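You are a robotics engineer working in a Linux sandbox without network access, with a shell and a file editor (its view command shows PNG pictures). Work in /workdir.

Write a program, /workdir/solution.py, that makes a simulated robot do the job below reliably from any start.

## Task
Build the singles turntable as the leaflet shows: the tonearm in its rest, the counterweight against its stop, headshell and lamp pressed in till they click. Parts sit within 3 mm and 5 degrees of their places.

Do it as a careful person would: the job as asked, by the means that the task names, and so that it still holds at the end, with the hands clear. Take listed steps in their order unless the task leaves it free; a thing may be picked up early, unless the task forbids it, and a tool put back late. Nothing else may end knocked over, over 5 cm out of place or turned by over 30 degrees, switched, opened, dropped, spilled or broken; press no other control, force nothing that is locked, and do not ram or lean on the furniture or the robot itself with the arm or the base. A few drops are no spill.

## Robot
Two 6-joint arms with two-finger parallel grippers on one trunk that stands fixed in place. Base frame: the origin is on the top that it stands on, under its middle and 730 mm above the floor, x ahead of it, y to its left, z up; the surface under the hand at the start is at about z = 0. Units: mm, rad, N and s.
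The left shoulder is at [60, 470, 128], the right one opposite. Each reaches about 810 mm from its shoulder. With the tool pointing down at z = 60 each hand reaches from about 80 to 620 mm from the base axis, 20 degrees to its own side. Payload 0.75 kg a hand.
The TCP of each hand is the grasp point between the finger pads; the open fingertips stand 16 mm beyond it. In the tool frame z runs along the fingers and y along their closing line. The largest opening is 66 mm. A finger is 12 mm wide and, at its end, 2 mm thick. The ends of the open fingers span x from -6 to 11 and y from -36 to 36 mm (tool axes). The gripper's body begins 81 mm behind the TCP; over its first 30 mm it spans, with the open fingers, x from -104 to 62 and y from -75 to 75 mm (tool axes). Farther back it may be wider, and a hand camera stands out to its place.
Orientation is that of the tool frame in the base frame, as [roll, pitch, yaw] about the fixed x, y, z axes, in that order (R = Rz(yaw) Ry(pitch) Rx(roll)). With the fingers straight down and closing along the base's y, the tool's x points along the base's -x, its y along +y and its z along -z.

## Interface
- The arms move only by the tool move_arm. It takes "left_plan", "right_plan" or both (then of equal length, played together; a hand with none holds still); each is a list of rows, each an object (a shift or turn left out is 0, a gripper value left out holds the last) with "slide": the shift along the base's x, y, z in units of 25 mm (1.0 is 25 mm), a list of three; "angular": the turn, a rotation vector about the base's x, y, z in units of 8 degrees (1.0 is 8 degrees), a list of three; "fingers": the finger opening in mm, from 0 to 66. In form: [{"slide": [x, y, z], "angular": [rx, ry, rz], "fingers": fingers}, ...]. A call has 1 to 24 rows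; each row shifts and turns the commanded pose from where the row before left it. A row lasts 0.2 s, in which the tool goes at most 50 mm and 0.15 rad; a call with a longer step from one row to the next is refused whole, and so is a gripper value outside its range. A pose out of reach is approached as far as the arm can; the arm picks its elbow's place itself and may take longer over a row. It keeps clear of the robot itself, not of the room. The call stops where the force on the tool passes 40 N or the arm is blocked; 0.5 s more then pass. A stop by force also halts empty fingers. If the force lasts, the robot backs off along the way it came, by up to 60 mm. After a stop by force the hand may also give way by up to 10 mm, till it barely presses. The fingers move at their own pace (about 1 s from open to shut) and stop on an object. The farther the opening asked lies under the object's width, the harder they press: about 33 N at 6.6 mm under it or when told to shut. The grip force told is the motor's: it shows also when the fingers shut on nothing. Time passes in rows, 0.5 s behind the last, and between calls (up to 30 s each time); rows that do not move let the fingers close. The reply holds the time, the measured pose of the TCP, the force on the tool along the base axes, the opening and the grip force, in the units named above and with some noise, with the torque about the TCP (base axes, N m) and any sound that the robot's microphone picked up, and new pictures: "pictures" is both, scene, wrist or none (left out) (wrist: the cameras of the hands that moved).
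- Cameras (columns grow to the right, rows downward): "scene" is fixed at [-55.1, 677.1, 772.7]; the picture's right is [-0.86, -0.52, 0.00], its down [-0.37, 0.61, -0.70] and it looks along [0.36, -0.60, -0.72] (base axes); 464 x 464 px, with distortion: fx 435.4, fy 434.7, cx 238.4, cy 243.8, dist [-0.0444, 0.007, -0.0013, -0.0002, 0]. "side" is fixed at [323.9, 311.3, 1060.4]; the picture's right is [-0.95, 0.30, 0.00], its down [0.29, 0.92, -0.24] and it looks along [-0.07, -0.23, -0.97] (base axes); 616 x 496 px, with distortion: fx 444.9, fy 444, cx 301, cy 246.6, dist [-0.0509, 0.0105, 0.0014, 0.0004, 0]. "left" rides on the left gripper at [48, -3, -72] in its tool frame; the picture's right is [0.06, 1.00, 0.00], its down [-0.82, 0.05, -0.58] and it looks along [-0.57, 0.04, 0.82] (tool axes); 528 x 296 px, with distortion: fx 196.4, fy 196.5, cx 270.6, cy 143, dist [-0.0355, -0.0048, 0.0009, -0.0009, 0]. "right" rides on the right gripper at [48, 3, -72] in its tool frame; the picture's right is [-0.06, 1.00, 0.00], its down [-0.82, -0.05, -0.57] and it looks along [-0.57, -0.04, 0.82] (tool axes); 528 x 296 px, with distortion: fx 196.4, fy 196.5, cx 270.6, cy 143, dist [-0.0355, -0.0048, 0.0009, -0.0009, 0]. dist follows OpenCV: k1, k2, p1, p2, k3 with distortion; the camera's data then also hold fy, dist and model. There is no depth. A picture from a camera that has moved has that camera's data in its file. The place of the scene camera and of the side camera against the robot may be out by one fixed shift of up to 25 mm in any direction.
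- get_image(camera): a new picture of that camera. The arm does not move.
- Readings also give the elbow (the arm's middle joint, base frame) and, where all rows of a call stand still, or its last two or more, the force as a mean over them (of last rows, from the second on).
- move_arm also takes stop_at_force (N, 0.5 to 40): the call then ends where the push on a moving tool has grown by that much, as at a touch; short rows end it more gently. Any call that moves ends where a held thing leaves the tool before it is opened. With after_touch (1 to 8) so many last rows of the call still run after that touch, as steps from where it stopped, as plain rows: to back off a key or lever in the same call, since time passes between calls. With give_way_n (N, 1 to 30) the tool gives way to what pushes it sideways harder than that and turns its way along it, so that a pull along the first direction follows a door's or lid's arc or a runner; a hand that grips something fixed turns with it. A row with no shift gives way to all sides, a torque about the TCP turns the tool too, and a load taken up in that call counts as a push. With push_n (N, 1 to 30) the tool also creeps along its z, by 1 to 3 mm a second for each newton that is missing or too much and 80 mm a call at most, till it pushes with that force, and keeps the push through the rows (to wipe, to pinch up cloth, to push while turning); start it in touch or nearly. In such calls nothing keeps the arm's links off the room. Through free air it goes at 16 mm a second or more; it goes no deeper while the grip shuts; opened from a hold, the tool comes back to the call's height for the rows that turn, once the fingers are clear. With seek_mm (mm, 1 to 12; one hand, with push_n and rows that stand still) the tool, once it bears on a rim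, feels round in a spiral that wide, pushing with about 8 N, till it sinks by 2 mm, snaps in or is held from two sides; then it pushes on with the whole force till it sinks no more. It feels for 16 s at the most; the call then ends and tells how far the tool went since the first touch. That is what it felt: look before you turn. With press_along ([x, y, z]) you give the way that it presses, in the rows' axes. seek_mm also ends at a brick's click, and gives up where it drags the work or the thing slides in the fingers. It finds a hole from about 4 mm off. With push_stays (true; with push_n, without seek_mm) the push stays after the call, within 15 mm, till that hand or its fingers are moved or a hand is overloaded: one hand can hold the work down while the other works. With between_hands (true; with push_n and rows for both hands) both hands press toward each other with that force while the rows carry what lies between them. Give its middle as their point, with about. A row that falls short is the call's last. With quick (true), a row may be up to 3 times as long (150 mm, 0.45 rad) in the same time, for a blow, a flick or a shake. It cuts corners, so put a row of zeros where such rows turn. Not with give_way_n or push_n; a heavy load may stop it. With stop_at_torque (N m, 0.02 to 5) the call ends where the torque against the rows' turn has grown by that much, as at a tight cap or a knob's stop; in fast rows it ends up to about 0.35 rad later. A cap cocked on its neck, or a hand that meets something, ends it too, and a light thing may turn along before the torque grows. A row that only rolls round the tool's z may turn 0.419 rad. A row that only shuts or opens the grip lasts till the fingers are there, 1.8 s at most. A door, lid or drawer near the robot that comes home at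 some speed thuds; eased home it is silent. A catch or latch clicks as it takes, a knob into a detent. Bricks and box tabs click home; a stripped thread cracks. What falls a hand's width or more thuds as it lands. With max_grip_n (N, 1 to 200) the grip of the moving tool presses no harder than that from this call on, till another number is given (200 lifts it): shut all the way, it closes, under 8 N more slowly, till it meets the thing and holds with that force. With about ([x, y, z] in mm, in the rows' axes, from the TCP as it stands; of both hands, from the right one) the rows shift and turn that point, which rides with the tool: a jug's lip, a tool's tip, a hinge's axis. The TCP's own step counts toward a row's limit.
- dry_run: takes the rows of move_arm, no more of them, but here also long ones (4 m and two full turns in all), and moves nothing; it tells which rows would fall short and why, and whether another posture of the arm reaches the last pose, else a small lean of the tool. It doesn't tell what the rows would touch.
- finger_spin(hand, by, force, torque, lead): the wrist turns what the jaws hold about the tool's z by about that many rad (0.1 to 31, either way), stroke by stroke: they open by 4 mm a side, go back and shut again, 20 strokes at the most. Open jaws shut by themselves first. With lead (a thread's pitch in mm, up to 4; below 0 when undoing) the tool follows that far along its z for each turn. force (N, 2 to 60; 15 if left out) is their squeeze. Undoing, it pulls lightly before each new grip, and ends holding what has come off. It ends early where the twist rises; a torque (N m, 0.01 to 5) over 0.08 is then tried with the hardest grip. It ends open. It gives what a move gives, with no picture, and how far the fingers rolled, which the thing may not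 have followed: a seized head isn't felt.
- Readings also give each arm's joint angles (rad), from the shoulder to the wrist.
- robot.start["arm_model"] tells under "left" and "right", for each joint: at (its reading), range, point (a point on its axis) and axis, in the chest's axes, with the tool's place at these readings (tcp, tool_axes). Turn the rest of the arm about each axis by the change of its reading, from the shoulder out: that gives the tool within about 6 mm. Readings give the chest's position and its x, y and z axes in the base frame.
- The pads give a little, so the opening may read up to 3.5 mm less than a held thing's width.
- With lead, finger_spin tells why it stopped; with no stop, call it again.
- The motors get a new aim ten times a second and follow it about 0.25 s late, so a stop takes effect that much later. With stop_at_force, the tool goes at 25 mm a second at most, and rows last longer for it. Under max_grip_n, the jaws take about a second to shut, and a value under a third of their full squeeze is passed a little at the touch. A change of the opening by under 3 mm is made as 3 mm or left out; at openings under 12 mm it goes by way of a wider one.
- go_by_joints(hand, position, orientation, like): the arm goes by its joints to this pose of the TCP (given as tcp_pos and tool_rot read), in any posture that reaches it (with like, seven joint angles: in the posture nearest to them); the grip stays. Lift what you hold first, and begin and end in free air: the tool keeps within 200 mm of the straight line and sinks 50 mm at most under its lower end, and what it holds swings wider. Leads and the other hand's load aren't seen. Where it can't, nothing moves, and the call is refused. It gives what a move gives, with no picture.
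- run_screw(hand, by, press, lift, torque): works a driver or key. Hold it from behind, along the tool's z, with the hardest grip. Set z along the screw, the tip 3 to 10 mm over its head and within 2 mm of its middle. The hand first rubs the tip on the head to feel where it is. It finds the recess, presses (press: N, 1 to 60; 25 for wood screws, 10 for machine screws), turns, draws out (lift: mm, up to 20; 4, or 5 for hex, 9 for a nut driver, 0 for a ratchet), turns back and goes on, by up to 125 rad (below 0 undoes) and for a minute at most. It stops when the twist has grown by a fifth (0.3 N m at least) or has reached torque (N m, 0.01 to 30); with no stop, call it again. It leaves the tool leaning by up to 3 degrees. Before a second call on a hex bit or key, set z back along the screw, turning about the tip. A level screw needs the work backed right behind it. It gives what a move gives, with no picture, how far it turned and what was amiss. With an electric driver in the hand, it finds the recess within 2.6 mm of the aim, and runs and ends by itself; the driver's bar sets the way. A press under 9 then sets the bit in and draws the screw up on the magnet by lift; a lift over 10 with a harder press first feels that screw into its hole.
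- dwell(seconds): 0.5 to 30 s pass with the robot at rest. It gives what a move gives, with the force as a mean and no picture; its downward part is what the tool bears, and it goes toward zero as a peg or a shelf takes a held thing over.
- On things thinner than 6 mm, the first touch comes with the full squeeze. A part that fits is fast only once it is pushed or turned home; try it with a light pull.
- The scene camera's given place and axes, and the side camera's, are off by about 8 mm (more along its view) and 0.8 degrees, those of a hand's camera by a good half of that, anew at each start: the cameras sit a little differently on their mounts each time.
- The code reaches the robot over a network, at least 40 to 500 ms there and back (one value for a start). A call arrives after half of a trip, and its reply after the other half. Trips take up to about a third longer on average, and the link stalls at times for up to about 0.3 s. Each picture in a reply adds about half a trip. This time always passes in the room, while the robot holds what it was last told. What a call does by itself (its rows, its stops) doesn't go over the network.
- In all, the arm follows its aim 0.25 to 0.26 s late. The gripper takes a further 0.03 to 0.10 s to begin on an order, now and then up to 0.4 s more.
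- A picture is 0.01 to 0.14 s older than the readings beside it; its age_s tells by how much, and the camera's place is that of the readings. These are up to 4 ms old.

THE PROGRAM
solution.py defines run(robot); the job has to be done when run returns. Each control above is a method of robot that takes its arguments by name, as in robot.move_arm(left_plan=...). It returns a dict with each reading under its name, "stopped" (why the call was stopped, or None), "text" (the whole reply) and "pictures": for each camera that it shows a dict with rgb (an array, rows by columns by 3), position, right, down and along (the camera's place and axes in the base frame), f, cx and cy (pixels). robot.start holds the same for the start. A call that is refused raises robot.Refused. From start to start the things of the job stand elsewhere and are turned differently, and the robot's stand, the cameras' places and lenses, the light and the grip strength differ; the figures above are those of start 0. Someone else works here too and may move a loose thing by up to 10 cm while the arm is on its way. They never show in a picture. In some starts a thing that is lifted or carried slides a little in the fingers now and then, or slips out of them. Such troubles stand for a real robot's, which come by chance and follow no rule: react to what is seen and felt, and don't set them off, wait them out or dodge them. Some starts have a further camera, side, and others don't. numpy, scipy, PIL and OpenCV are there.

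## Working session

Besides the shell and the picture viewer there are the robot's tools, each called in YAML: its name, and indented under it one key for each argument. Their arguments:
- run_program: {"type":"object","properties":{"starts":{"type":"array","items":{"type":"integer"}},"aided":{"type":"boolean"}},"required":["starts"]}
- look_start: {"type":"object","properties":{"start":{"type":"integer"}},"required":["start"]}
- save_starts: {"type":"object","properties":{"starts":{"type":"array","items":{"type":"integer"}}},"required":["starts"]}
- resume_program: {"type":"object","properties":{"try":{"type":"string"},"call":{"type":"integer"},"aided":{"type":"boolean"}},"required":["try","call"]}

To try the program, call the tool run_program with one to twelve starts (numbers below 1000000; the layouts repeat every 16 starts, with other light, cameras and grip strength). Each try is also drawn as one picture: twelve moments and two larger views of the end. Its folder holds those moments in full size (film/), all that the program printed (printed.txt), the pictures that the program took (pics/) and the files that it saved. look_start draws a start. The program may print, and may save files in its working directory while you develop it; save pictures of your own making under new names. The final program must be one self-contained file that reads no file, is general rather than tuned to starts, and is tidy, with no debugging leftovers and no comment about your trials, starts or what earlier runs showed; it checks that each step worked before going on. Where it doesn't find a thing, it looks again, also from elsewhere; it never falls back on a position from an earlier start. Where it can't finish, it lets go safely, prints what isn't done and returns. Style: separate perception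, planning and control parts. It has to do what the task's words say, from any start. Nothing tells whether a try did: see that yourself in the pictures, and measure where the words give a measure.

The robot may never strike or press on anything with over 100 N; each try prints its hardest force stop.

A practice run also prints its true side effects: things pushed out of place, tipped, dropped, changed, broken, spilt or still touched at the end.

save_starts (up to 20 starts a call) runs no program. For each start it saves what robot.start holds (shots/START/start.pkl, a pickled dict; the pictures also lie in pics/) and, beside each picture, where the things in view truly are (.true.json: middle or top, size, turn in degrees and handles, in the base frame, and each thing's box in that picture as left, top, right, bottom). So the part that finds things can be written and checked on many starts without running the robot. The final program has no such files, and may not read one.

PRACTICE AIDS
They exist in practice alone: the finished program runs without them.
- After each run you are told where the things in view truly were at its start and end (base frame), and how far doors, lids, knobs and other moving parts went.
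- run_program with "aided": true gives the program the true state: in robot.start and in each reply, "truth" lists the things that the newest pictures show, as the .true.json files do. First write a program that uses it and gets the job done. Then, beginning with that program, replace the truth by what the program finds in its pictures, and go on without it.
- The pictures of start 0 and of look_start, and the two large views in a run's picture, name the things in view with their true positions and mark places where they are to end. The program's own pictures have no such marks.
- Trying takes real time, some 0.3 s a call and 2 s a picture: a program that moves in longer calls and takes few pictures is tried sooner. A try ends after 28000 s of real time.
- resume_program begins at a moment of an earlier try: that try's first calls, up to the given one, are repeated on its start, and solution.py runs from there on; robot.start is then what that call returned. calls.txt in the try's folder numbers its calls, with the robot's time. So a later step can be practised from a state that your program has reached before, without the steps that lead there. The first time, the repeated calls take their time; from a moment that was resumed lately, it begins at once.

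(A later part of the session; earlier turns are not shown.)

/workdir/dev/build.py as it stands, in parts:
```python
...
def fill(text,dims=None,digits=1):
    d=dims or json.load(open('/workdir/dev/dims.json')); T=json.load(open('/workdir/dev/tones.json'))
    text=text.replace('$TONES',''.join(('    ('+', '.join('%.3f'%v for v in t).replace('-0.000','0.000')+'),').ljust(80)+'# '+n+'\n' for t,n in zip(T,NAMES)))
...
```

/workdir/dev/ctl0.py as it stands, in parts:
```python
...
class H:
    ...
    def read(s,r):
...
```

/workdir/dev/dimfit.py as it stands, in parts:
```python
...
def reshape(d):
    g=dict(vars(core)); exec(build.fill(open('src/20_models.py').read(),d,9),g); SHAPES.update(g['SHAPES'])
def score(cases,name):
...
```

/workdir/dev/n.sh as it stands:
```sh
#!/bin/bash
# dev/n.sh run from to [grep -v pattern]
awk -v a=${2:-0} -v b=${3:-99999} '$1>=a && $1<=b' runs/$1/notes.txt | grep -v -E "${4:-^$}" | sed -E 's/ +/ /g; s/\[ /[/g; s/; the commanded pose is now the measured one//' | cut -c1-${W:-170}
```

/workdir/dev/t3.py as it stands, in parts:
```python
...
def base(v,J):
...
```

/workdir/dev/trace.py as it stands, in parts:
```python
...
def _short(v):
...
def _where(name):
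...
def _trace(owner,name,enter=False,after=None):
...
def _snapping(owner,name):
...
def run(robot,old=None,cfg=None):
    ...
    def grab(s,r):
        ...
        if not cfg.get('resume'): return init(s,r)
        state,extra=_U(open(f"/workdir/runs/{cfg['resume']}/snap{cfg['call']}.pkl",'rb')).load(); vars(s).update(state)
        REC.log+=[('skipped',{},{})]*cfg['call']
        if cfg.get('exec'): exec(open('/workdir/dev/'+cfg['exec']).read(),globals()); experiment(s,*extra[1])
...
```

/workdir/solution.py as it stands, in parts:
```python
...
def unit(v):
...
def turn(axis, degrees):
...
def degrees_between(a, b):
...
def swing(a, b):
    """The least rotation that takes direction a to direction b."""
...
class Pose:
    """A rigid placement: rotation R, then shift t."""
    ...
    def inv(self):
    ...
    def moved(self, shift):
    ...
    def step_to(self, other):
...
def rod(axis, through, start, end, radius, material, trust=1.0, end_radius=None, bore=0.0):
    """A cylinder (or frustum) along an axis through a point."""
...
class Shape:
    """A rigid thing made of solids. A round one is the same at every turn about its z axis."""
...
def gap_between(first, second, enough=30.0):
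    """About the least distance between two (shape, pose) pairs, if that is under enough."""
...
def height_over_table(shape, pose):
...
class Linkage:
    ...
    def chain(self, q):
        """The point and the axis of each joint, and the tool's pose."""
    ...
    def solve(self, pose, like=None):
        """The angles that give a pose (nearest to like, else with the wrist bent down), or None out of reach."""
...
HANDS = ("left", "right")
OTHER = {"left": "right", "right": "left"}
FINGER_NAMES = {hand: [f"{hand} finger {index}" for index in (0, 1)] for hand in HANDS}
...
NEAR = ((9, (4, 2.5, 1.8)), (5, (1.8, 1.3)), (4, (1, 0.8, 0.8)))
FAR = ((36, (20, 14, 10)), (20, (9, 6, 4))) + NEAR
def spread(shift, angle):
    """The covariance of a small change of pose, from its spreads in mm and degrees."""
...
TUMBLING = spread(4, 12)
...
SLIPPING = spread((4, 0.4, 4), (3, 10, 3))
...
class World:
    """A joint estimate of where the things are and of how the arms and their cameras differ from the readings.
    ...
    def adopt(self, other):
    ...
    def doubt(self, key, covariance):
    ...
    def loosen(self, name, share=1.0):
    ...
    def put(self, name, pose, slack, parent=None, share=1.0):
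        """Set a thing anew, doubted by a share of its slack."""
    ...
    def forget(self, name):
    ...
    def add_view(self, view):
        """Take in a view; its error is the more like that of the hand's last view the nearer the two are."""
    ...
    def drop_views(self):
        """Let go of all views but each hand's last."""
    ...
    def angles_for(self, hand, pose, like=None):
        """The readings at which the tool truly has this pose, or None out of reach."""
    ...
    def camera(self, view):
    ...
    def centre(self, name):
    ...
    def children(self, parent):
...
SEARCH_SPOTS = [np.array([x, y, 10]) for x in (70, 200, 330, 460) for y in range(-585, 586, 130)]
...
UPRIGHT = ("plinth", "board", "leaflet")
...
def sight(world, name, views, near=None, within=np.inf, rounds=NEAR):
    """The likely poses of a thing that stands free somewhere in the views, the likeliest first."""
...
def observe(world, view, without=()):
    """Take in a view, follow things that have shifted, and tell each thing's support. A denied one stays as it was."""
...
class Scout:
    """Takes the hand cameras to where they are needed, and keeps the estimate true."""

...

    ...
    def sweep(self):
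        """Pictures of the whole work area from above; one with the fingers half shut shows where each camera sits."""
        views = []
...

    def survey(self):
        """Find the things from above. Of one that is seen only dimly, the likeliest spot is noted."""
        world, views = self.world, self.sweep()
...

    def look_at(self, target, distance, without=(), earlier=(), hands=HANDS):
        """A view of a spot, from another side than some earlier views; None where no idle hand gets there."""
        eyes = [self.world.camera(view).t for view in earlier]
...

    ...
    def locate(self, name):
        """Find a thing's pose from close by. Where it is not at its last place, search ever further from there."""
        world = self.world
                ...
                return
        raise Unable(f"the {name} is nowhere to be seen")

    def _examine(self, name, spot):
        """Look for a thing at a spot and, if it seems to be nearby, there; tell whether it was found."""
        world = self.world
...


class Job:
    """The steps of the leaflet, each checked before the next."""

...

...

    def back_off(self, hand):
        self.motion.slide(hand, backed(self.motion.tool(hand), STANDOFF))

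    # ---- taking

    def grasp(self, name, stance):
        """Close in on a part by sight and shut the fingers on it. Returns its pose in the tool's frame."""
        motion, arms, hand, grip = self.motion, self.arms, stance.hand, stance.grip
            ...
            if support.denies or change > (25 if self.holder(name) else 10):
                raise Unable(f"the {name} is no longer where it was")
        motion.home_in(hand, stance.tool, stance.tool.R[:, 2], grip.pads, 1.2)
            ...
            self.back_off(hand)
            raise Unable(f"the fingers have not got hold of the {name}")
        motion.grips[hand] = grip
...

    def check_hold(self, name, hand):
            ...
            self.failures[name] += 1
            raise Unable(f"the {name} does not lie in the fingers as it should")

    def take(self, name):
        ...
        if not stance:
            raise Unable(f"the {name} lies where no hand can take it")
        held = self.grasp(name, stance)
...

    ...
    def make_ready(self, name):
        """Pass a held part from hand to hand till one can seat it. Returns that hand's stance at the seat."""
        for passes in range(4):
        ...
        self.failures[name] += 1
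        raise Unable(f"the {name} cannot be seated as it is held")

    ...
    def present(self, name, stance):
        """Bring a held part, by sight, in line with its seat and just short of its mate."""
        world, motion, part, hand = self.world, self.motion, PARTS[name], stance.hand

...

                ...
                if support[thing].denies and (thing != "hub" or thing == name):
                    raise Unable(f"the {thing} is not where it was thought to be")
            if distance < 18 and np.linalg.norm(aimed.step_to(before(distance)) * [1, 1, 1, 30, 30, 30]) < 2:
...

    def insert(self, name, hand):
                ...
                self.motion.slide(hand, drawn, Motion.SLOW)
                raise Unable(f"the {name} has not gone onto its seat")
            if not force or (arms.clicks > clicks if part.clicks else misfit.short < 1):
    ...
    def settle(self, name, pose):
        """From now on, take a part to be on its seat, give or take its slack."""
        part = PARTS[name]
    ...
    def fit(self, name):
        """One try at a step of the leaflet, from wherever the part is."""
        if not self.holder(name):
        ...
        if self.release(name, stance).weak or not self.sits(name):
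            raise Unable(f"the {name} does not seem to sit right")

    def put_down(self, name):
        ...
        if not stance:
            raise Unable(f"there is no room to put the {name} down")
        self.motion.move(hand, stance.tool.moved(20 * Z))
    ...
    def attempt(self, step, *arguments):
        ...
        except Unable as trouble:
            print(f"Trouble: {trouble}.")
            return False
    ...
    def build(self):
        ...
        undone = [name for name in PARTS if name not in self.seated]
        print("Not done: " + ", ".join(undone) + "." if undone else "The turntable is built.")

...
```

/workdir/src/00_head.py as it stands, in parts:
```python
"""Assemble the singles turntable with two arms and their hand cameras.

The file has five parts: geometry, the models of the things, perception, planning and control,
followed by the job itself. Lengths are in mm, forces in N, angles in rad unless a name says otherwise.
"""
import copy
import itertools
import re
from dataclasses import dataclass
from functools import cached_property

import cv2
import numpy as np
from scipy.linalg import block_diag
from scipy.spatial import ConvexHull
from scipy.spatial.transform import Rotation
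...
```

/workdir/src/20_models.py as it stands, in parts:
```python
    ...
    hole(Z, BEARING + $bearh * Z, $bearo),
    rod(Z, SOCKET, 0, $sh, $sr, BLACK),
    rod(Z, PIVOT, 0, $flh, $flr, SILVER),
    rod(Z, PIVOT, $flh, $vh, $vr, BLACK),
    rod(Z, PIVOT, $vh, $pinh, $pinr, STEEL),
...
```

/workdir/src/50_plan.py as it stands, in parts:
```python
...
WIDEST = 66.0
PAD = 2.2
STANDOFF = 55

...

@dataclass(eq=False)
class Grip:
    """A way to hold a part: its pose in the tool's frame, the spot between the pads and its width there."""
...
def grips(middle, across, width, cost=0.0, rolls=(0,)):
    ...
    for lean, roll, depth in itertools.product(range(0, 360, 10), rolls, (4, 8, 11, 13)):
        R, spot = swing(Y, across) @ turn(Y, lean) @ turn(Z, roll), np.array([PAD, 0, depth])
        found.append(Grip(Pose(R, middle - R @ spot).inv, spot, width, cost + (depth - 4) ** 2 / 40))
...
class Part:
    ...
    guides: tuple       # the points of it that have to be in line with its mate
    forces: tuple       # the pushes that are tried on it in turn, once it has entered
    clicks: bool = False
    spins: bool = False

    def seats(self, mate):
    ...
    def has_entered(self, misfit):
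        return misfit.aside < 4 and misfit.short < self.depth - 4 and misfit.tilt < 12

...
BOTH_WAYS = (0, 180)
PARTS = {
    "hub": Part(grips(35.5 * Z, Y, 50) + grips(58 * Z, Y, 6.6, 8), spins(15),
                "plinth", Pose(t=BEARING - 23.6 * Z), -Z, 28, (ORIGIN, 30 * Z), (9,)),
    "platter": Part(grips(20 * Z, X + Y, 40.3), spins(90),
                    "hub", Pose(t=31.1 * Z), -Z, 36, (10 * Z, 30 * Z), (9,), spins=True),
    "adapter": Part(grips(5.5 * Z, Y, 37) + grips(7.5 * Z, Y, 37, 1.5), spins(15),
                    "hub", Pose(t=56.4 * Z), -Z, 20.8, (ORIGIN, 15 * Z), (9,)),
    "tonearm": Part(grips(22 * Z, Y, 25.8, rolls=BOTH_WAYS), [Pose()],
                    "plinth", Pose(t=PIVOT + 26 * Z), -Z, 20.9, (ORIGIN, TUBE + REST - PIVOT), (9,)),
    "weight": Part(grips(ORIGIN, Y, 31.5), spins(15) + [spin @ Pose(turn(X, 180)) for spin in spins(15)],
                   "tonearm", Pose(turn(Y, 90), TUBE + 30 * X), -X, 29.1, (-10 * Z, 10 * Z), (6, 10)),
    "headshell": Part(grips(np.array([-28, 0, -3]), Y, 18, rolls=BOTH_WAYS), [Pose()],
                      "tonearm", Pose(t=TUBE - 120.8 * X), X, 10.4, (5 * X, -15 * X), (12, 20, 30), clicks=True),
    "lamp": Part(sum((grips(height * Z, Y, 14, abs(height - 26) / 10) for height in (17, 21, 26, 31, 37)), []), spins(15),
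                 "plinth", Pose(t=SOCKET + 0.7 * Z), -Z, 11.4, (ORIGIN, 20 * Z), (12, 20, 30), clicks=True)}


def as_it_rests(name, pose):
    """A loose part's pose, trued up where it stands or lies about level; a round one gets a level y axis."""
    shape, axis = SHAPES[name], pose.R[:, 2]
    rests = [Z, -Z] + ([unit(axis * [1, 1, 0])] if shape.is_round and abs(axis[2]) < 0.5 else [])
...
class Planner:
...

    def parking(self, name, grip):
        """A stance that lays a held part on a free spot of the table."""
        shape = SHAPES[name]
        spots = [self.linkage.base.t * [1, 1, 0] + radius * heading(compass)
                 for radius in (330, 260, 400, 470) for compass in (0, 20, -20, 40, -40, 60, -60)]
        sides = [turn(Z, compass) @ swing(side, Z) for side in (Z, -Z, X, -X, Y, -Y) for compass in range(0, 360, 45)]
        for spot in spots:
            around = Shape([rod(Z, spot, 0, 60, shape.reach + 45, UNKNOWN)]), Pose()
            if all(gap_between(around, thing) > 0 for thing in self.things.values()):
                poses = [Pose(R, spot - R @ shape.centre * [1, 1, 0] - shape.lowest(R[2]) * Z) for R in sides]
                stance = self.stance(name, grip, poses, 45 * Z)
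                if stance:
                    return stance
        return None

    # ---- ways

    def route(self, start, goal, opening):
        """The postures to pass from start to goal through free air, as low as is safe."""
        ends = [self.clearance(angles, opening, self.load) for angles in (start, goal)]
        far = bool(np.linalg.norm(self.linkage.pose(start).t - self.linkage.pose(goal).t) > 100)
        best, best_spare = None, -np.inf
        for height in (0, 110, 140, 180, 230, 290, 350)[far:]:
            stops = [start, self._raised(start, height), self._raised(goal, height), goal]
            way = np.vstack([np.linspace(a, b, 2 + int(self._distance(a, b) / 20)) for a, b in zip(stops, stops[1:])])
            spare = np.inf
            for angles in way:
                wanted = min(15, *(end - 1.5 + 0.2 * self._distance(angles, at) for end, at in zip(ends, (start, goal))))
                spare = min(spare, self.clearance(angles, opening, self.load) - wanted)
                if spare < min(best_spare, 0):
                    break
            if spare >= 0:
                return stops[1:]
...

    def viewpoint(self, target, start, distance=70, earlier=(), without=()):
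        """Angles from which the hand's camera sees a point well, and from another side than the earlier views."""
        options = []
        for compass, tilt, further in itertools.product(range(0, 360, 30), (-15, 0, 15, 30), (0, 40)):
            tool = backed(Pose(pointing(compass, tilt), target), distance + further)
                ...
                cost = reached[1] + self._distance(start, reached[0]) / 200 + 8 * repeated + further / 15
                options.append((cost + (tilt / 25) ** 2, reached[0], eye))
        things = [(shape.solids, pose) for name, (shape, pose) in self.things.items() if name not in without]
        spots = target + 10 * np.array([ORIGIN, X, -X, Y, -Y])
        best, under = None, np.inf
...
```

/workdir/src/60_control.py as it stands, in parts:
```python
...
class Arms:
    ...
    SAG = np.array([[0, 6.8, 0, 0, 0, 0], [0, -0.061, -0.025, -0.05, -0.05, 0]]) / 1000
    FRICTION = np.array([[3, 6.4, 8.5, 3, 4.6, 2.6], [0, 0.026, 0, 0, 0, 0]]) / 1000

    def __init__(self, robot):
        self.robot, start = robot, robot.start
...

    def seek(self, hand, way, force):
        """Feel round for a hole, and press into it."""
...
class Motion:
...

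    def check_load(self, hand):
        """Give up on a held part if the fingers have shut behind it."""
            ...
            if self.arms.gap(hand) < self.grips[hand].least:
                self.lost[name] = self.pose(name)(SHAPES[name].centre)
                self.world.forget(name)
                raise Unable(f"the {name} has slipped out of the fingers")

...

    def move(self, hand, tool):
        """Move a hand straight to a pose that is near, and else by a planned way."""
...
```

View /workdir/pics/m.png

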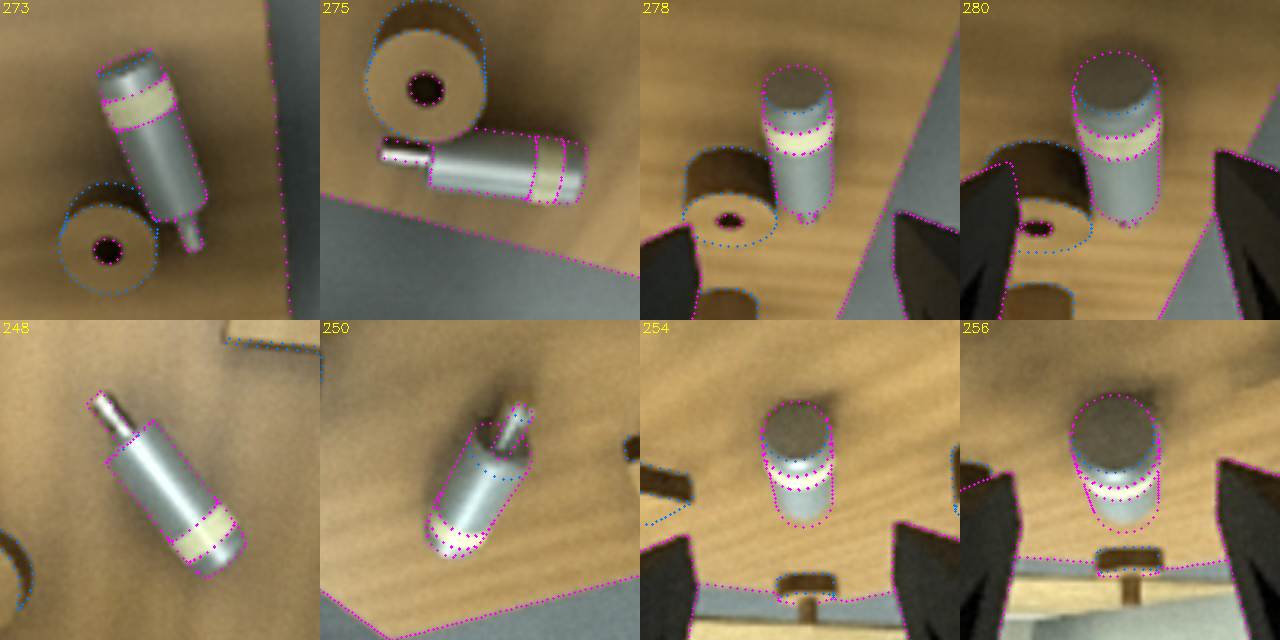

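```bash
cd /workdir && python - <<'E'
import json,re
d=json.load(open('dev/dims.json')); d.update(lpr=2.3,l0=12,l1=35,l2=41.5,l3=45.5,lL=47,lcr=6.4,lr=7.1,lbr=7.3); json.dump(d,open('dev/dims.json','w'))
def sub(f,a,b,n=1):
    s=open(f).read(); assert s.count(a)>=1,(f,a); open(f,'w').write(s.replace(a,b) if n==0 else s.replace(a,b,n))
sub('src/00_head.py','import re\n','')
sub('src/20_models.py',"    rod(Z, SOCKET, 0, $sh, $sr, BLACK),\n","    rod(Z, SOCKET, 0, $sh, $sr, BLACK),\n    hole(Z, SOCKET + $sh * Z, 3.3),\n")
f='src/50_plan.py'
sub(f,'''PAD = 2.2
''','''FINGERTIP = np.array([2.2, 0, 16])
EYE = np.array([48, 0, -72])
''')
sub(f,'''np.array([PAD, 0, depth])''','''np.r_[FINGERTIP[:2], depth]''')
sub(f,'''@dataclass
class Misfit:''','''def in_view(options):
    """The grips of a slim part, dearer the more the hand's own camera would see it end on."""
    for grip in options:
        grip.cost += (max(40 - degrees_between(grip.held.inv(EYE), Z), 0) / 10) ** 2
    return options


@dataclass
class Misfit:''')
sub(f,'''    forces: tuple       # the pushes that are tried on it in turn, once it has entered
    clicks: bool = False
    spins: bool = False
''','''    rests: tuple        # the directions in it that may point up when it is laid on the table
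    forces: tuple = (7,)        # the pushes that the fingers give it in turn, once it has entered
    button: np.ndarray = None   # where shut fingertips can press it home
    clicks: bool = False
    spins: bool = False
''')
sub(f,"return misfit.aside < 4 and","return misfit.aside < 5 and")
s=open(f).read(); a=s.index('PARTS = {'); b=s.index('def as_it_rests')
s=s[:a]+'''PARTS = {
    "hub": Part(grips(35.5 * Z, Y, 50) + grips(58 * Z, Y, 6.6, 8), spins(15),
                "plinth", Pose(t=BEARING - 23.6 * Z), -Z, 28, (ORIGIN, 30 * Z), (X + Z, X, X - Z, Z)),
    "platter": Part(grips(20 * Z, X + Y, 40.3), spins(90),
                    "hub", Pose(t=31.1 * Z), -Z, 36, (10 * Z, 30 * Z), (Z, -Z), spins=True),
    "adapter": Part(grips(5.5 * Z, Y, 37) + grips(7.5 * Z, Y, 37, 1.5), spins(15),
                    "hub", Pose(t=56.4 * Z), -Z, 20.8, (ORIGIN, 15 * Z), (Z, -Z)),
    "tonearm": Part(grips(22 * Z, Y, 25.8, rolls=BOTH_WAYS), [Pose()],
                    "plinth", Pose(t=PIVOT + 26 * Z), -Z, 20.9, (ORIGIN, TUBE + REST - PIVOT), (Z, -Z, Y, -Y)),
    "weight": Part(grips(ORIGIN, Y, 31.5), spins(15) + [spin @ Pose(turn(X, 180)) for spin in spins(15)],
                   "tonearm", Pose(turn(Y, 90), TUBE + 30 * X), -X, 29.1, (-10 * Z, 10 * Z), (Z, -Z, X, -X), (6,)),
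    "headshell": Part(grips(np.array([-28, 0, -3]), Y, 18, rolls=BOTH_WAYS), [Pose()],
                      "tonearm", Pose(t=TUBE - 120.8 * X), X, 10.4, (5 * X, -15 * X), (Z, -Z, Y, -Y),
                      (8, 12, 15, 18, 21, 25, 30), clicks=True),
    "lamp": Part(in_view([grip for at in (17, 21, 26, 31, 37) for grip in grips(at * Z, Y, 14, abs(at - 26) / 10)]), spins(15),
                 "plinth", Pose(t=SOCKET + 1.2 * Z), -Z, 10.9, (ORIGIN, 20 * Z), (X, -X),
                 (6, 9, 12), button=47 * Z, clicks=True)}


'''+s[b:]
a=s.index('    def parking('); b=s.index('    # ---- ways')
s=s[:a]+'''    def parking(self, name, grip):
        """A stance that lays a held part on a free spot of the table, well away from its edges."""
        shape = SHAPES[name]
        spots = [np.array([x, y, 0]) for x in range(130, 480, 40) for y in range(-480, 481, 40)]
        spots.sort(key=lambda spot: np.linalg.norm(spot - (self.linkage.base.t * [1, 0.6, 0] + 220 * X)))
        free = (spot for spot in spots if all(
            gap_between((Shape([rod(Z, ORIGIN, 0, 60, shape.reach + 40, UNKNOWN)]), Pose(t=spot)), thing) > 0
            for thing in self.things.values()))
        for spot, up in itertools.product(itertools.islice(free, 6), PARTS[name].rests):
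            level = Pose(swing(up, Z))
            fingers = finger_parts(level @ grip.held.inv, min(grip.width + 18, WIDEST))
            lift = max(-height_over_table(shape, level), *(2 - height_over_table(*finger) for finger in fingers))
            pose = level.moved(lift * Z - level(shape.centre) * [1, 1, 0])
            stance = self.stance(name, grip, [(spin @ pose).moved(spot) for spin in spins(30)], 45 * Z)
            if stance:
                return stance
        return None

    def poking(self, name):
        """The best stance with the shut fingertips on a part's button, or None."""
        pose, best = self.world.pose(name), None
        for compass, tilt in itertools.product(range(0, 360, 30), (0, 12)):
            R = pointing(compass, tilt)
            tool = Pose(R, pose(PARTS[name].button) - R @ FINGERTIP)
            reached = [self.reach(backed(tool, back)) for back in (0, STANDOFF)]
            if all(reached) and all(self.clearance(each[0], 0, without=[name]) > 5 for each in reached):
                cost = reached[0][1] + tilt / 6
                if not best or cost < best.cost:
                    best = Stance(self.hand, None, tool, 0, cost)
        return best

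'''+s[b:]
s=s.replace("itertools.product(range(0, 360, 30), (-15, 0, 15, 30), (0, 40)):","itertools.product(range(0, 360, 30), range(-45, 61, 15), (0, 40)):")
s=s.replace('''    def viewpoint(self, target, start, distance=70, earlier=(), without=()):
        """Angles from which the hand's camera sees a point well, and from another side than the earlier views."""
''','''    def viewpoint(self, target, start, distance=70, earlier=(), without=(), along=Z):
        """Angles from which the hand's camera sees a point well: about along a line, and not from the earlier eyes."""
''')
s=s.replace("options.append((cost + (tilt / 25) ** 2, reached[0], eye))","options.append((cost + 8 * (1 - abs(unit(eye - target) @ along)) + (tilt / 45) ** 2, reached[0], eye))")
s=s.replace('''        things = [(shape.solids, pose) for name, (shape, pose) in self.things.items() if name not in without]
''','''        things = [thing for name, thing in self.things.items() if name not in without] + self.robot
        things = [(shape.solids, pose) for shape, pose in things]
''')
open(f,'w').write(s)

f='src/60_control.py'
sub(f,'''    FRICTION = np.array([[3, 6.4, 8.5, 3, 4.6, 2.6], [0, 0.026, 0, 0, 0, 0]]) / 1000
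''','''    FRICTION = np.array([[3, 6.4, 8.5, 3, 4.6, 2.6], [0, 0.026, 0, 0, 0, 0]]) / 1000
    STIFFNESS = np.array([200, 300, 290, 80, 80, 30]) * 1000     # N mm per rad
''')
sub(f,'''    def seek(self''','''    def push(self, hand, angles, force, point):
        """Aim at a posture and, beyond it, by as much as each joint gives when a point of the tool exerts a force."""
        points, axes, tool = self.linkages[hand].chain(angles)
        self.ways[hand] = np.zeros(6, int)
        aim = angles + self._lead(hand, angles, self.ways[hand]) + np.cross(axes, tool(point) - points) @ force / self.STIFFNESS
        rows, self.aims[hand] = self._rows(hand, self.aims[hand], aim, 2.5), aim
        return self._play(hand, rows + [{}] * 3)

    def seek(self''')
s=open(f).read()
s=s.rstrip('\n')+'''

    def shove(self, hand, line, way, point, forces):
        """Push along a way with growing forces till something clicks or gives way, and tell whether it clicked.

        The tool is kept on the line through a pose; the force acts at a point of the tool.
        """
        clicks, start = self.arms.clicks, self.tool(hand)(point) @ way
        for force in forces:
            depth = self.tool(hand)(point) @ way
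            angles = self.world.angles_for(hand, line.moved(way * (depth - line(point) @ way)), self.arms.angles(hand))
            if (angles is None or depth > start + 8 or self.arms.push(hand, angles, force * way, point)
                    or self.arms.clicks > clicks):
                break
        self.arms.relax(hand)
        return self.arms.clicks > clicks
'''
s=s.replace('''    def move(self, hand, tool):''','''    def back_off(self, hand):
        self.slide(hand, backed(self.tool(hand), STANDOFF))

    def move(self, hand, tool):''')
open(f,'w').write(s)
E
cat > src/70_job.py <<'E'
# ======================================================================================
# The job
# ======================================================================================

class Missing(Unable):
    """A thing was not found although the whole work area was searched."""


class Scout:
    """Takes the hand cameras to where they are needed, and keeps the estimate true."""

    def __init__(self, motion):
        self.motion, self.arms, self.world = motion, motion.arms, motion.world

    def look(self, hand, without=()):
        self.motion.check_load(hand)
        for name in self.world.children(hand):
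            self.world.loosen(name, 0.25)
        return observe(self.world, self.arms.view(hand), without)

    def sweep(self):
        """Pictures of the whole work area from above; one with the fingers half shut shows where each camera sits."""
        views = []
        for hand, side in (("right", -1), ("left", 1)):
            for y, tilt, opening in ((540, 0, WIDEST), (380, 0, 25), (220, 0, WIDEST), (115, 15, WIDEST)):
                tool = Pose(pointing(-90 * side, tilt), (290, side * y, 260))
                self.motion.travel(hand, self.arms.linkages[hand].solve(tool))
                if abs(self.arms.gap(hand) - opening) > 5:
                    self.arms.fingers(hand, opening)
                views.append(self.arms.view(hand))
                self.world.add_view(views[-1])
        self.world.fit(views, sum(FINGER_NAMES.values(), []), FAR[1:])
        return views

    def survey(self):
        """Find the things from above. Of one that is seen only dimly, the likeliest spot is noted."""
        world, views = self.world, self.sweep()
        for name in ("plinth", "board", "leaflet", "platter", "hub", "adapter", "lamp"):
            if name in world.parent:
                continue
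            found = sight(world, name, views, rounds=FAR if name in UPRIGHT else FAR[1:] if name == "platter" else NEAR)
            if found and found[0].sound:
                world.adopt(found[0].world)
                if name == "board":
                    for part, cradle in CRADLES.items():
                        world.put(part, world.pose("board") @ cradle, TUMBLING, share=0.4)
                    world.fit(views, list(CRADLES))
            elif found:
                self.motion.lost[name] = found[0].world.centre(name)

    def look_at(self, target, distance, without=(), earlier=(), hands=HANDS):
        """A view of a spot, from another side than some earlier views; None where no idle hand gets there."""
        for hand in filter(self.world.children, HANDS):
            self.motion.go_home(hand)
        eyes = [self.world.camera(view).t for view in earlier]
        options = {hand: Planner(self.world, hand).viewpoint(target, self.arms.angles(hand), distance, eyes, without)
                   for hand in hands if not self.world.children(hand)}
        hand = min(options, key=lambda hand: options[hand][1])
        if options[hand][0] is None:
            return None
        self._look_from(hand, options[hand][0], without)
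        return self.world.views[-1]

    def _look_from(self, hand, angles, without=()):
        self.motion.travel(hand, angles)
        if self.arms.gap(hand) < 45:
            self.arms.fingers(hand, WIDEST)
        return self.look(hand, without)

    def look_around(self, target, without=(), distance=70):
        first = self.look_at(target, distance, without)
        second = first and self.look_at(target, distance, without, [first], [first.hand])
        return [view for view in (first, second) if view]

    def look_across(self, name):
        """Have the idle hand look at a held part along the line on which the fingers close, if it gets there."""
        holder = self.world.parent[name]
        hand, target = OTHER[holder], self.motion.pose(name)(PARTS[name].guides).mean(0)
        angles, _ = self.motion.planner(hand).viewpoint(target, self.arms.angles(hand), without=[name],
                                                        along=self.motion.tool(holder).R[:, 1])
        if angles is not None:
            self.world.loosen(name, 0.6)
            self._look_from(hand, angles)
            self.motion.go_home(hand)

    def locate(self, name):
        """Find a thing's pose from close by. Where it is not at its last place, search ever further from there."""
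        world = self.world
        last = world.centre(name) if name in world.parent else self.motion.lost.get(name, np.array([300, -200, 0]))
        if self._examine(name, last):
            return
        if not world.children(name):
            world.forget(name)
        spots = sorted(SEARCH_SPOTS, key=lambda spot: np.linalg.norm(spot[:2] - last[:2]))
        for first in range(0, len(spots), 3):
            world.drop_views()
            views = [view for view in (self.look_at(spot, 170, [name]) for spot in spots[first:first + 3]) if view]
            found = views and sight(world, name, views)
            if found and found[0].promising and self._examine(name, found[0].world.centre(name)):
                return
        raise Missing(f"the {name} is nowhere to be seen")

    def _examine(self, name, spot):
        """Look for a thing at a spot and, if it seems to be nearby, there; tell whether it was found."""
        world = self.world
        for _ in range(3):
            world.drop_views()
            views = self.look_around(np.r_[spot[:2], np.clip(spot[2], 10, 110)], [name], 200 if name in UPRIGHT else 70)
            found = views and sight(world, name, views, spot, 140, FAR if name in UPRIGHT else NEAR)
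            if not found or not found[0].promising:
                return False
            spot, last = found[0].world.centre(name), spot
            if np.linalg.norm((spot - last)[:2]) < 30:
                if found[0].sound:
                    world.adopt(found[0].world)
                return found[0].sound
        return False


class Job:
    """The steps of the leaflet, each checked before the next."""

    TRIES = 8
    POKES = (8, 12, 16, 20, 25, 30)

    def __init__(self, robot):
        self.arms = Arms(robot)
        self.world = World(self.arms.linkages, self.arms.mounts)
        self.motion = Motion(self.arms, self.world)
        self.scout = Scout(self.motion)
        self.seated, self.clicked, self.failures = set(), set(), dict.fromkeys(PARTS, 0)

    def holder(self, name):
        return self.world.parent.get(name) if self.world.parent.get(name) in HANDS else None

    def way(self, name):
        return self.world.pose(PARTS[name].mate).R @ PARTS[name].way

    def misfit(self, name):
        return PARTS[name].misfit(self.world.pose(PARTS[name].mate), self.motion.pose(name))

    # ---- taking

    def grasp(self, name, stance):
        """Close in on a part by sight and shut the fingers on it. Returns its pose in the tool's frame."""
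        motion, arms, hand, grip = self.motion, self.arms, stance.hand, stance.grip
        planned = stance.tool
        for standoff in (STANDOFF, 22):
            motion.move(hand, backed(stance.tool, standoff))
            if abs(arms.gap(hand) - stance.opening) > 2:
                arms.fingers(hand, stance.opening)
            support = self.scout.look(hand)[name]
            pose = motion.pose(name) if self.holder(name) else as_it_rests(name, motion.pose(name))
            stance.tool = nearest_tool([pose @ turn_ for turn_ in PARTS[name].alike], grip.held, stance.tool)
            change = np.linalg.norm((planned.step_to(stance.tool) * [1, 1, 1, 30, 30, 30]))
            if support.denies or change > (25 if self.holder(name) else 10):
                raise Unable(f"the {name} is no longer where it was")
        try:
            motion.home_in(hand, stance.tool, stance.tool.R[:, 2], grip.pads, 1.2)
            arms.fingers(hand, 0)
            if not grip.least < arms.gap(hand) < grip.width + 3:
                raise Unable(f"the fingers have not got hold of the {name}")
        except Unable:
            arms.fingers(hand, stance.opening)
            motion.back_off(hand)
            raise
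        motion.grips[hand] = grip
        return grip.held.moved((motion.tool(hand).inv(stance.tool(grip.spot)) - grip.spot) * [1, 0, 1])

    def check_hold(self, name, hand):
        if self.scout.look(hand)[name].denies:
            self.failures[name] += 1
            raise Unable(f"the {name} does not lie in the fingers as it should")

    def take(self, name):
        """Take a part up from where it lies, or draw it off its mate if it is on that askew."""
        part = PARTS[name]
        engaged = part.has_entered(self.misfit(name))
        for rider in (other for other in PARTS if PARTS[other].mate == name and other in self.seated):
            self.unseat(rider)
        stance = choose_grip(self.world, name)
        if not stance:
            raise Unable(f"the {name} lies where no hand can take it")
        held = self.grasp(name, stance)
        self.world.drop_views()
        self.world.put(name, held, SLIPPING, stance.hand, 0.4)
        self.clicked.discard(name)
        if engaged:
            self.withdraw(name)
        else:
            self.motion.slide(stance.hand, self.motion.tool(stance.hand).moved(45 * Z))
        self.check_hold(name, stance.hand)

    def hand_over(self, name, handover):
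        giver, taker = handover.giving.hand, handover.taking.hand
        self.motion.travel(giver, self.world.angles_for(giver, handover.giving.tool))
        self.world.drop_views()
        self.check_hold(name, giver)
        self.world.doubt(self.world.views[-1], spread(4, 1))
        held = self.grasp(name, handover.taking)
        self.arms.fingers(giver, handover.giving.opening)
        self.world.put(name, held, SLIPPING, taker, 0.4)
        self.motion.back_off(giver)
        self.check_hold(name, taker)

    def make_ready(self, name):
        """Pass a held part from hand to hand till one can seat it. Returns that hand's stance at the seat."""
        for passes in range(4):
            hand = self.holder(name)
            grip = self.motion.grips[hand].holding(self.world.mean[name])
            stance = Planner(self.world, hand, leeway=1.5).leaving(name, grip, 40)
            if stance and (stance.cost < Relay.COST + 5 or passes):
                return stance
            handover = Relay(self.world, name, hand).plan(grip, stance.cost - 3 if stance else 40)
            if not handover and stance:
                return stance
            handover = handover or Relay(self.world, name, hand, to_seat=False).plan(grip, 40)
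            if not handover:
                break
            self.hand_over(name, handover)
        self.failures[name] += 1
        raise Unable(f"the {name} cannot be seated as it is held")

    # ---- seating

    def present(self, name, stance):
        """Bring a held part, by sight, in line with its seat and just short of its mate."""
        world, motion, part, hand = self.world, self.motion, PARTS[name], stance.hand

        def before(distance):
            stance.tool = nearest_tool(part.seats(world.pose(part.mate)), world.mean[name], stance.tool)
            return stance.tool.moved(-(part.depth + distance) * self.way(name))

        world.drop_views()
        for distance in (18, 9, 9, 9):
            aimed = before(distance)
            motion.move(hand, aimed)
            support = self.scout.look(hand)
            for thing in (name, "plinth", part.mate):
                if support[thing].denies and (thing != "hub" or thing == name):
                    raise Unable(f"the {thing} is not where it was thought to be")
            if distance == 18 and (name == "lamp" or self.failures[name]):
                self.scout.look_across(name)
            if distance < 18 and np.linalg.norm(aimed.step_to(before(distance)) * [1, 1, 1, 30, 30, 30]) < 2:
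                break
        motion.home_in(hand, before(2), self.way(name), world.mean[name](part.guides), 0.7)

    def insert(self, name, stance):
        """Ease a presented part onto its mate and push it home."""
        arms, world, part, hand = self.arms, self.world, PARTS[name], stance.hand
        line, way, clicks = stance.tool, self.way(name), arms.clicks
        arms.press(hand, way, 4, part.depth + 4)
        if not part.has_entered(self.misfit(name)):
            arms.seek(hand, way, 8)
            line = self.motion.tool(hand)
        if not (part.clicks and arms.clicks > clicks):
            self.check_entry(name, hand)
            self.motion.shove(hand, line, way, world.mean[name](part.guides[0]), part.forces)
        if part.clicks and arms.clicks > clicks:
            self.clicked.add(name)
        elif part.clicks and part.button is None:
            self.check_entry(name, hand)
            raise Unable(f"the {name} has not clicked")

    def check_entry(self, name, hand):
        self.world.loosen("plinth", 0.1)
        self.world.loosen(name, 0.3)
        if PARTS[name].mate != "plinth":
            self.world.loosen(PARTS[name].mate)
        self.scout.look(hand)
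        if not PARTS[name].has_entered(self.misfit(name)):
            raise Unable(f"the {name} has not gone onto its seat")

    def withdraw(self, name):
        """Draw a held part back from its mate, if it is at that."""
        hand, misfit, depth = self.holder(name), self.misfit(name), PARTS[name].depth
        if misfit.aside < 30 and -30 < misfit.short < depth + 10:
            self.motion.slide(hand, self.motion.tool(hand).moved((misfit.short - depth - 14) * self.way(name)), Motion.SLOW)

    def settle(self, name, pose):
        """From now on, take a part to be on its seat, give or take its slack."""
        part = PARTS[name]
        seat = part.nearest_seat(self.world.pose(part.mate), pose)
        self.world.put(name, self.world.pose("plinth").inv @ seat, part.slack, "plinth", 0.7)

    def release(self, name, stance):
        pose = self.motion.pose(name)
        self.arms.fingers(stance.hand, stance.opening)
        self.world.drop_views()
        self.settle(name, pose)
        self.motion.back_off(stance.hand)
        self.check_seat(name, stance.hand)

    def check_seat(self, name, hand):
        self.world.loosen("plinth", 0.1)
        if self.scout.look(hand)[name].weak:
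            raise Unable(f"the {name} does not seem to sit right")

    def poke(self, name):
        """Press a part that has entered its mate home with shut fingertips."""
        world, motion, part = self.world, self.motion, PARTS[name]
        stances = [stance for stance in (Planner(world, hand).poking(name) for hand in HANDS) if stance]
        if not stances:
            raise Unable(f"no hand can press on the {name}")
        stance = min(stances, key=lambda each: each.cost + 2 * (each.hand != world.views[-1].hand))
        hand, way, clicks = stance.hand, self.way(name), self.arms.clicks

        def above(distance):
            return stance.tool.moved(world.pose(name)(part.button) - stance.tool(FINGERTIP) - distance * way)

        motion.move(hand, above(40))
        self.check_seat(name, hand)
        self.arms.fingers(hand, 0)
        motion.slide(hand, above(14))
        self.check_seat(name, hand)
        motion.home_in(hand, above(3), way, [FINGERTIP], 0.8)
        self.arms.press(hand, way, 3, 6)
        motion.shove(hand, motion.tool(hand), way, FINGERTIP, self.POKES)
        if self.arms.clicks > clicks:
            self.clicked.add(name)
        motion.slide(hand, above(40))
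        self.arms.fingers(hand, WIDEST)
        world.loosen(name)
        self.check_seat(name, hand)

    def sits(self, name):
        return self.misfit(name).none and (name in self.clicked or not PARTS[name].clicks)

    def unseat(self, name):
        self.seated.discard(name)
        self.motion.lose(name)

    def fit(self, name):
        """One try at a step of the leaflet, from wherever the part is."""
        part = PARTS[name]
        if "plinth" not in self.world.parent or self.failures[name]:
            self.scout.locate("plinth")
        if not self.holder(name):
            self.scout.locate(name)
            if self.sits(name):
                self.settle(name, self.world.pose(name))
                return
            if part.button is None or not part.has_entered(self.misfit(name)):
                self.take(name)
        if self.holder(name):
            stance = self.make_ready(name)
            self.present(name, stance)
            self.insert(name, stance)
            self.release(name, stance)
        if part.button is not None and not self.sits(name):
            self.poke(name)
        if not self.sits(name):
            raise Unable(f"the {name} does not seem to sit right")

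    def put_down(self, name):
        hand = self.holder(name)
        stance = Planner(self.world, hand).parking(name, self.motion.grips[hand].holding(self.world.mean[name]))
        if not stance:
            raise Unable(f"there is no room to put the {name} down")
        self.motion.move(hand, stance.tool.moved(20 * Z))
        self.arms.press(hand, -Z, 2, 20)
        pose = self.motion.pose(name)
        self.arms.fingers(hand, stance.opening)
        self.world.put(name, pose, TUMBLING)
        self.motion.back_off(hand)

    # ---- the whole

    def attempt(self, step, *arguments):
        """Do a step, and return the trouble that it ran into, if any."""
        try:
            step(*arguments)
        except Unable as trouble:
            print(f"Trouble: {trouble}.")
            return trouble
        return None

    def assemble(self):
        """Go through the steps that are still open, each till it is done or has failed too often."""
        for name, part in PARTS.items():
            while name not in self.seated and self.failures[name] < self.TRIES and part.mate in {"plinth"} | self.seated:
                trouble = self.attempt(self.fit, name)
                if not trouble:
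                    self.seated.add(name)
                    continue
                self.failures[name] += self.TRIES // 2 if isinstance(trouble, Missing) else 1
                if self.holder(name):
                    self.attempt(self.withdraw, name)
                if self.holder(name) and (self.failures[name] % 3 == 0 or self.failures[name] >= self.TRIES):
                    self.attempt(self.put_down, name)

    def build(self):
        if not self.world.parent:
            self.scout.survey()
        self.assemble()
        for hand in HANDS:
            self.attempt(self.motion.go_home, hand)
        undone = [name for name in PARTS if name not in self.seated]
        print("Not done: " + ", ".join(undone) + "." if undone else "The turntable is built.")


def run(robot):
    Job(robot).build()
E
python - <<'E'
def sub(f,a,b,n=1):
    s=open(f).read(); assert s.count(a)>=1,(f,a); open(f,'w').write(s.replace(a,b,n))
sub('src/60_control.py','''    def check_load(self, hand):''','''    def lose(self, name):
        """Strike a thing from the estimate, and note where to look for it first."""
        self.lost[name] = self.pose(name)(SHAPES[name].centre)
        self.world.forget(name)

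    def check_load(self, hand):''')
sub('src/60_control.py','''                self.lost[name] = self.pose(name)(SHAPES[name].centre)
                self.world.forget(name)
                raise''','''                self.lose(name)
                raise''')
sub('dev/trace.py',"vars(s).update(state)\n","vars(s).update(state); s.seated=set(s.seated); s.clicked=set(state.get('clicked',state.get('pressed')))\n")
E
cat > dev/hooks.py <<'E'
def _mis(a,r): return _short(JOB.misfit(a[1])) if a[1] in JOB.world.parent else ''
def _arm(a,r):
    h=a[1]; W=JOB.world; n=W.children(h)
    return f'{a[3]}N '+(_mis((0,n[0]),0) if n else str(JOB.motion.tool(h)(FINGERTIP)))+f' gap {a[0].gap(h)}'
def _push(a,r):
    h=a[1]; W=JOB.world; L=a[0].linkages[h]; d=L.pose(a[2]).step_to(L.pose(a[0].angles(h))); n=W.children(h)
    return f'{np.linalg.norm(a[3]):.0f}N off {d[:3]} {np.degrees(d[3:])} F{a[0].reply[h+"_ft_force"]} '+(_mis((0,n[0]),0) if n else '')
_trace(Scout,'survey',True); _trace(Job,'fit',True); _trace(Scout,'locate',True,lambda a,r:_where(a[1])); _trace(Scout,'look_across',True,lambda a,r:_where(a[1]))
for _n in ('take','hand_over','put_down','poke'): _trace(Job,_n,True,lambda a,r:_where(a[1]))
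_trace(Job,'grasp',True,lambda a,r:f'gap {JOB.arms.gap(a[2].hand)}'); _trace(Job,'make_ready')
for _n in ('present','insert','release'): _trace(Job,_n,True,_mis)
_trace(Job,'withdraw',False,_mis)
_trace(Job,'sits',False,lambda a,r:_mis(a,r)+' '+_where(a[1]))
for _n in ('press','seek'): _trace(Arms,_n,False,_arm)
_trace(Arms,'push',False,_push)
_trace(Scout,'look',False,_held); _trace(Motion,'home_in'); _trace(globals(),'sight'); _trace(globals(),'choose_grip'); _trace(globals(),'track')
for _n in ('fit','present'): _snapping(Job,_n)
E
echo '{"resume":"017_start2","call":253}' > dev/cfg.json; python dev/build.py dev/trace.py; python -c "import ast;ast.parse(open('solution.py').read())"; ls runs/017_start2/snap*; sed -n 252,256p runs/017_start2/calls.txt | cut -c1-150
```

```text
runs/017_start2/snap108.pkl
runs/017_start2/snap122.pkl
runs/017_start2/snap155.pkl
runs/017_start2/snap172.pkl
runs/017_start2/snap188.pkl
runs/017_start2/snap204.pkl
runs/017_start2/snap219.pkl
runs/017_start2/snap238.pkl
runs/017_start2/snap24.pkl
runs/017_start2/snap253.pkl
runs/017_start2/snap270.pkl
runs/017_start2/snap284.pkl
runs/017_start2/snap308.pkl
runs/017_start2/snap39.pkl
runs/017_start2/snap59.pkl
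runs/017_start2/snap78.pkl
runs/017_start2/snap92.pkl
252 612.9 s move_arm
253 613.0 s get_image
254 617.9 s move_arm
255 618.0 s get_image
256 619.7 s move_arm
```

resume_program:
  try: "017_start2"
  call: 253
  aided: true

```text
start 2: the program ran to its end; ended at 759 s after 56 calls; force stops 0; side effects: none; picture: runs/020_start2/film.png
truly, at the start (base frame, mm): spoked platter middle [155.0, 270.0, 12.0], turned -92.0 degrees; spindle hub middle [442.0, -92.0, 39.0], turned 60.0 degrees; tonearm middle [324.0, -465.0, 45.0], turned -84.0 degrees; centre adapter middle [319.0, -230.0, 8.0], turned -167.0 degrees; counterweight middle [369.0, -391.0, 32.0], turned -84.0 degrees; headshell middle [228.0, -405.0, 35.0], turned -84.0 degrees; stylus lamp middle [268.0, -314.0, 23.0], turned -73.0 degrees; parts board middle [299.0, -393.0, 31.0], turned -84.0 degrees; turntable plinth middle [275.0, -50.0, 54.0], turned -90.0 degrees
truly, at the end (base frame, mm): spoked platter middle [280.0, -9.0, 66.0], turned -75.0 degrees; spindle hub middle [280.0, -10.0, 61.0], turned 21.0 degrees; tonearm middle [308.0, -155.0, 91.0], turned -90.0 degrees; centre adapter middle [280.0, -10.0, 86.0], turned -27.0 degrees; counterweight middle [377.0, -155.0, 101.0], turned -90.0 degrees; headshell middle [204.0, -154.0, 97.0], turned -90.0 degrees; stylus lamp middle [178.0, -85.0, 71.0], turned -174.0 degrees; parts board middle [299.0, -393.0, 31.0], turned -84.0 degrees
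The turntable is built.
```

```bash
cd /workdir && W=230 dev/n.sh 020_start2 | sed -E 's/(plin|boar|plat|tone|weig|hub|adap|leaf)[0-9]+\/[0-9]+ //g'
```

```text
 253 fit headshell (0s)
 253 =make_ready headshell <right w18 d8 lean1 op36 c0.1> 
 253 present headshell (0s)
 255 =look right head64/88 | held [-25.2 -0. 5.2] ax [-0.8 -0.1 -57.3] gap 16.4 | headshell at [173.6 -152.6 95.9] tilt 1.1 true-est [1.4 -2.4 -0.9] tilt 91 yaw -90.0 
 257 =track board 
 257 =track lamp [289.4 -305.5 24.8] 
 257 =look right lamp75/21 head64/88 | held [-25.2 -0.1 5.1] ax [-0.7 -0. -57.3] gap 16.4 | headshell at [182.1 -151.8 97.1] tilt 0.6 true-est [0.9 -3.2 -0.1] tilt 91 yaw -90.0 
 260 =home_in right 1.00 6s
 260 =present headshell aside 1.0 short 13.0 tilt 0.2 
 260 insert headshell (16s)
 262 =press right 4N aside 0.7 short 0.2 tilt 0.5 gap 16.4 5s
 263 =track headshell 
 263 =look right lamp76/29 head57/71 | held [-25.3 -0.1 5.3] ax [-1.1 -0.1 -57.3] gap 16.4 | headshell at [201.2 -150.5 97.5] tilt 0.9 true-est [0.8 -3.5 -0.5] tilt 90 yaw -90.0 
 264 =push right 8N off [0.1 1. -0.6] [-0.2 0.2 -0.2] F[-5.3, 3.0, 2.2] aside 1.4 short 0.4 tilt 0.1 
 265 =push right 12N off [0.3 1.3 -0.8] [-0. 0.2 -0.3] F[-9.8, 2.2, 2.8] aside 1.7 short 0.1 tilt 0.3 
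 266 =push right 15N off [0. 1.2 -0.8] [-0. 0.2 -0.4] F[-13.0, -1.2, 1.1] aside 1.6 short 0.1 tilt 0.3 
 267 =push right 18N off [0.1 1.3 -0.7] [0. 0.1 -0.4] F[-15.4, -2.1, 0.4] aside 1.5 short -0.0 tilt 0.3 
 268 >> heard: snap
 268 =push right 21N off [1.1 0.8 -0.7] [0. 0. -0.3] F[-19.2, -4.3, -0.5] aside 1.4 short -1.1 tilt 0.3 
 269 =insert headshell aside 1.3 short -1.1 tilt 0.3 
 269 release headshell (39s)
 272 =look right lamp75/33 head83/40 
 272 =release headshell aside 0.2 short -0.0 tilt 0.2 
 272 =sits headshell True aside 0.2 short -0.0 tilt 0.2 headshell at [202.2 -151. 98.7] tilt 0.6 true-est [1.8 -3. -1.7] tilt 90 yaw -90.0 
 272 fit lamp (42s)
 272 locate lamp (42s)
 275 =look right 
 277 =look right 
 277 =sight lamp [m204 s0.75/154 o1.9] [m204 s0.76/153 o1.9] [m199 s0.75/150 o1.8] 
 277 =locate lamp lamp at [267.5 -311.8 25.3] tilt 94.6 true-est [0.5 -2.2 -1.3] tilt 90 yaw -73.0 
 277 =sits lamp False aside 249.9 short -29.9 tilt 94.7 lamp at [267.5 -311.8 25.3] tilt 94.6 true-est [0.5 -2.2 -1.3] tilt 90 yaw -73.0 
 277 take lamp (54s)
 277 =choose_grip lamp <right w14 d13 lean30 op32 c3.0> 16s
 277 grasp lamp (70s)
 281 =look right lamp73/70 
 283 =look right lamp73/85 
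 284 =home_in right 1.05 
 285 =grasp lamp [-25.5 0. 27.5] gap 13.6 
 287 =look right lamp68/98 | held [-23.6 0. 26.7] ax [49.7 0.2 -28.6] gap 13.6 | lamp at [265.8 -312.7 70.2] tilt 89.8 true-est [2.2 -2.3 -2.2] tilt 90 yaw -73.0 
 287 =take lamp lamp at [265.8 -312.7 70.2] tilt 89.8 true-est [2.2 -2.3 -2.2] tilt 90 yaw -73.0 
 287 =make_ready lamp <right w14 d13 lean60 op32 c10.3> 
 287 present lamp (88s)
 290 =track hub 
 290 =look right head75/47 lamp65/97 | held [-24.2 0. 26.9] ax [50.1 0.4 -27.9] gap 13.6 | lamp at [177.6 -83.1 98. ] tilt 0.7 true-est [2.4 -1.9 -3. ] tilt 1 yaw -178.0
 290 look_across lamp (96s)
 293 =track platter 
 293 =look left lamp72/65 
 295 =look_across lamp lamp at [178. -83.4 93.9] tilt 0.4 true-est [3. -2.6 -0.9] tilt 1 yaw -178.0 
 297 =track hub 
 297 =look right head78/56 lamp64/97 | held [-24.5 -0. 27.5] ax [50. 0.2 -27.9] gap 13.6 | lamp at [176.2 -82.9 91.1] tilt 0.7 true-est [2.8 -2.1 -2.1] tilt 0 yaw -178.0
 300 =home_in right 0.73 5s
 300 =present lamp aside 0.7 short 12.8 tilt 0.2 
 300 insert lamp (115s)
 302 =press right 4N aside 0.9 short 10.1 tilt 0.2 gap 13.6 
 303 >> row 1 (right hand): it sank and bears again, or is held from two sides the right tool went since the first touch: [0.9, -0.2, -2.8] | heard: snap
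 304 =seek right 8N aside 1.0 short 0.5 tilt 1.7 gap 13.6 19s
 304 =insert lamp aside 1.0 short 0.5 tilt 1.7 
 304 release lamp (138s)
 307 =track hub 
 307 =look right head75/50 lamp69/62 
 307 =release lamp aside 0.2 short 1.6 tilt 0.4 
 307 =sits lamp True aside 0.2 short 1.6 tilt 0.4 lamp at [175.9 -82.4 72.1] tilt 0.5 true-est [2.1 -2.6 -1.1] tilt 0 yaw -174.0 
 307 =sits lamp True aside 0.2 short 1.6 tilt 0.4 lamp at [175.9 -82.4 72.1] tilt 0.5 true-est [2.1 -2.6 -1.1] tilt 0 yaw -174.0 
```

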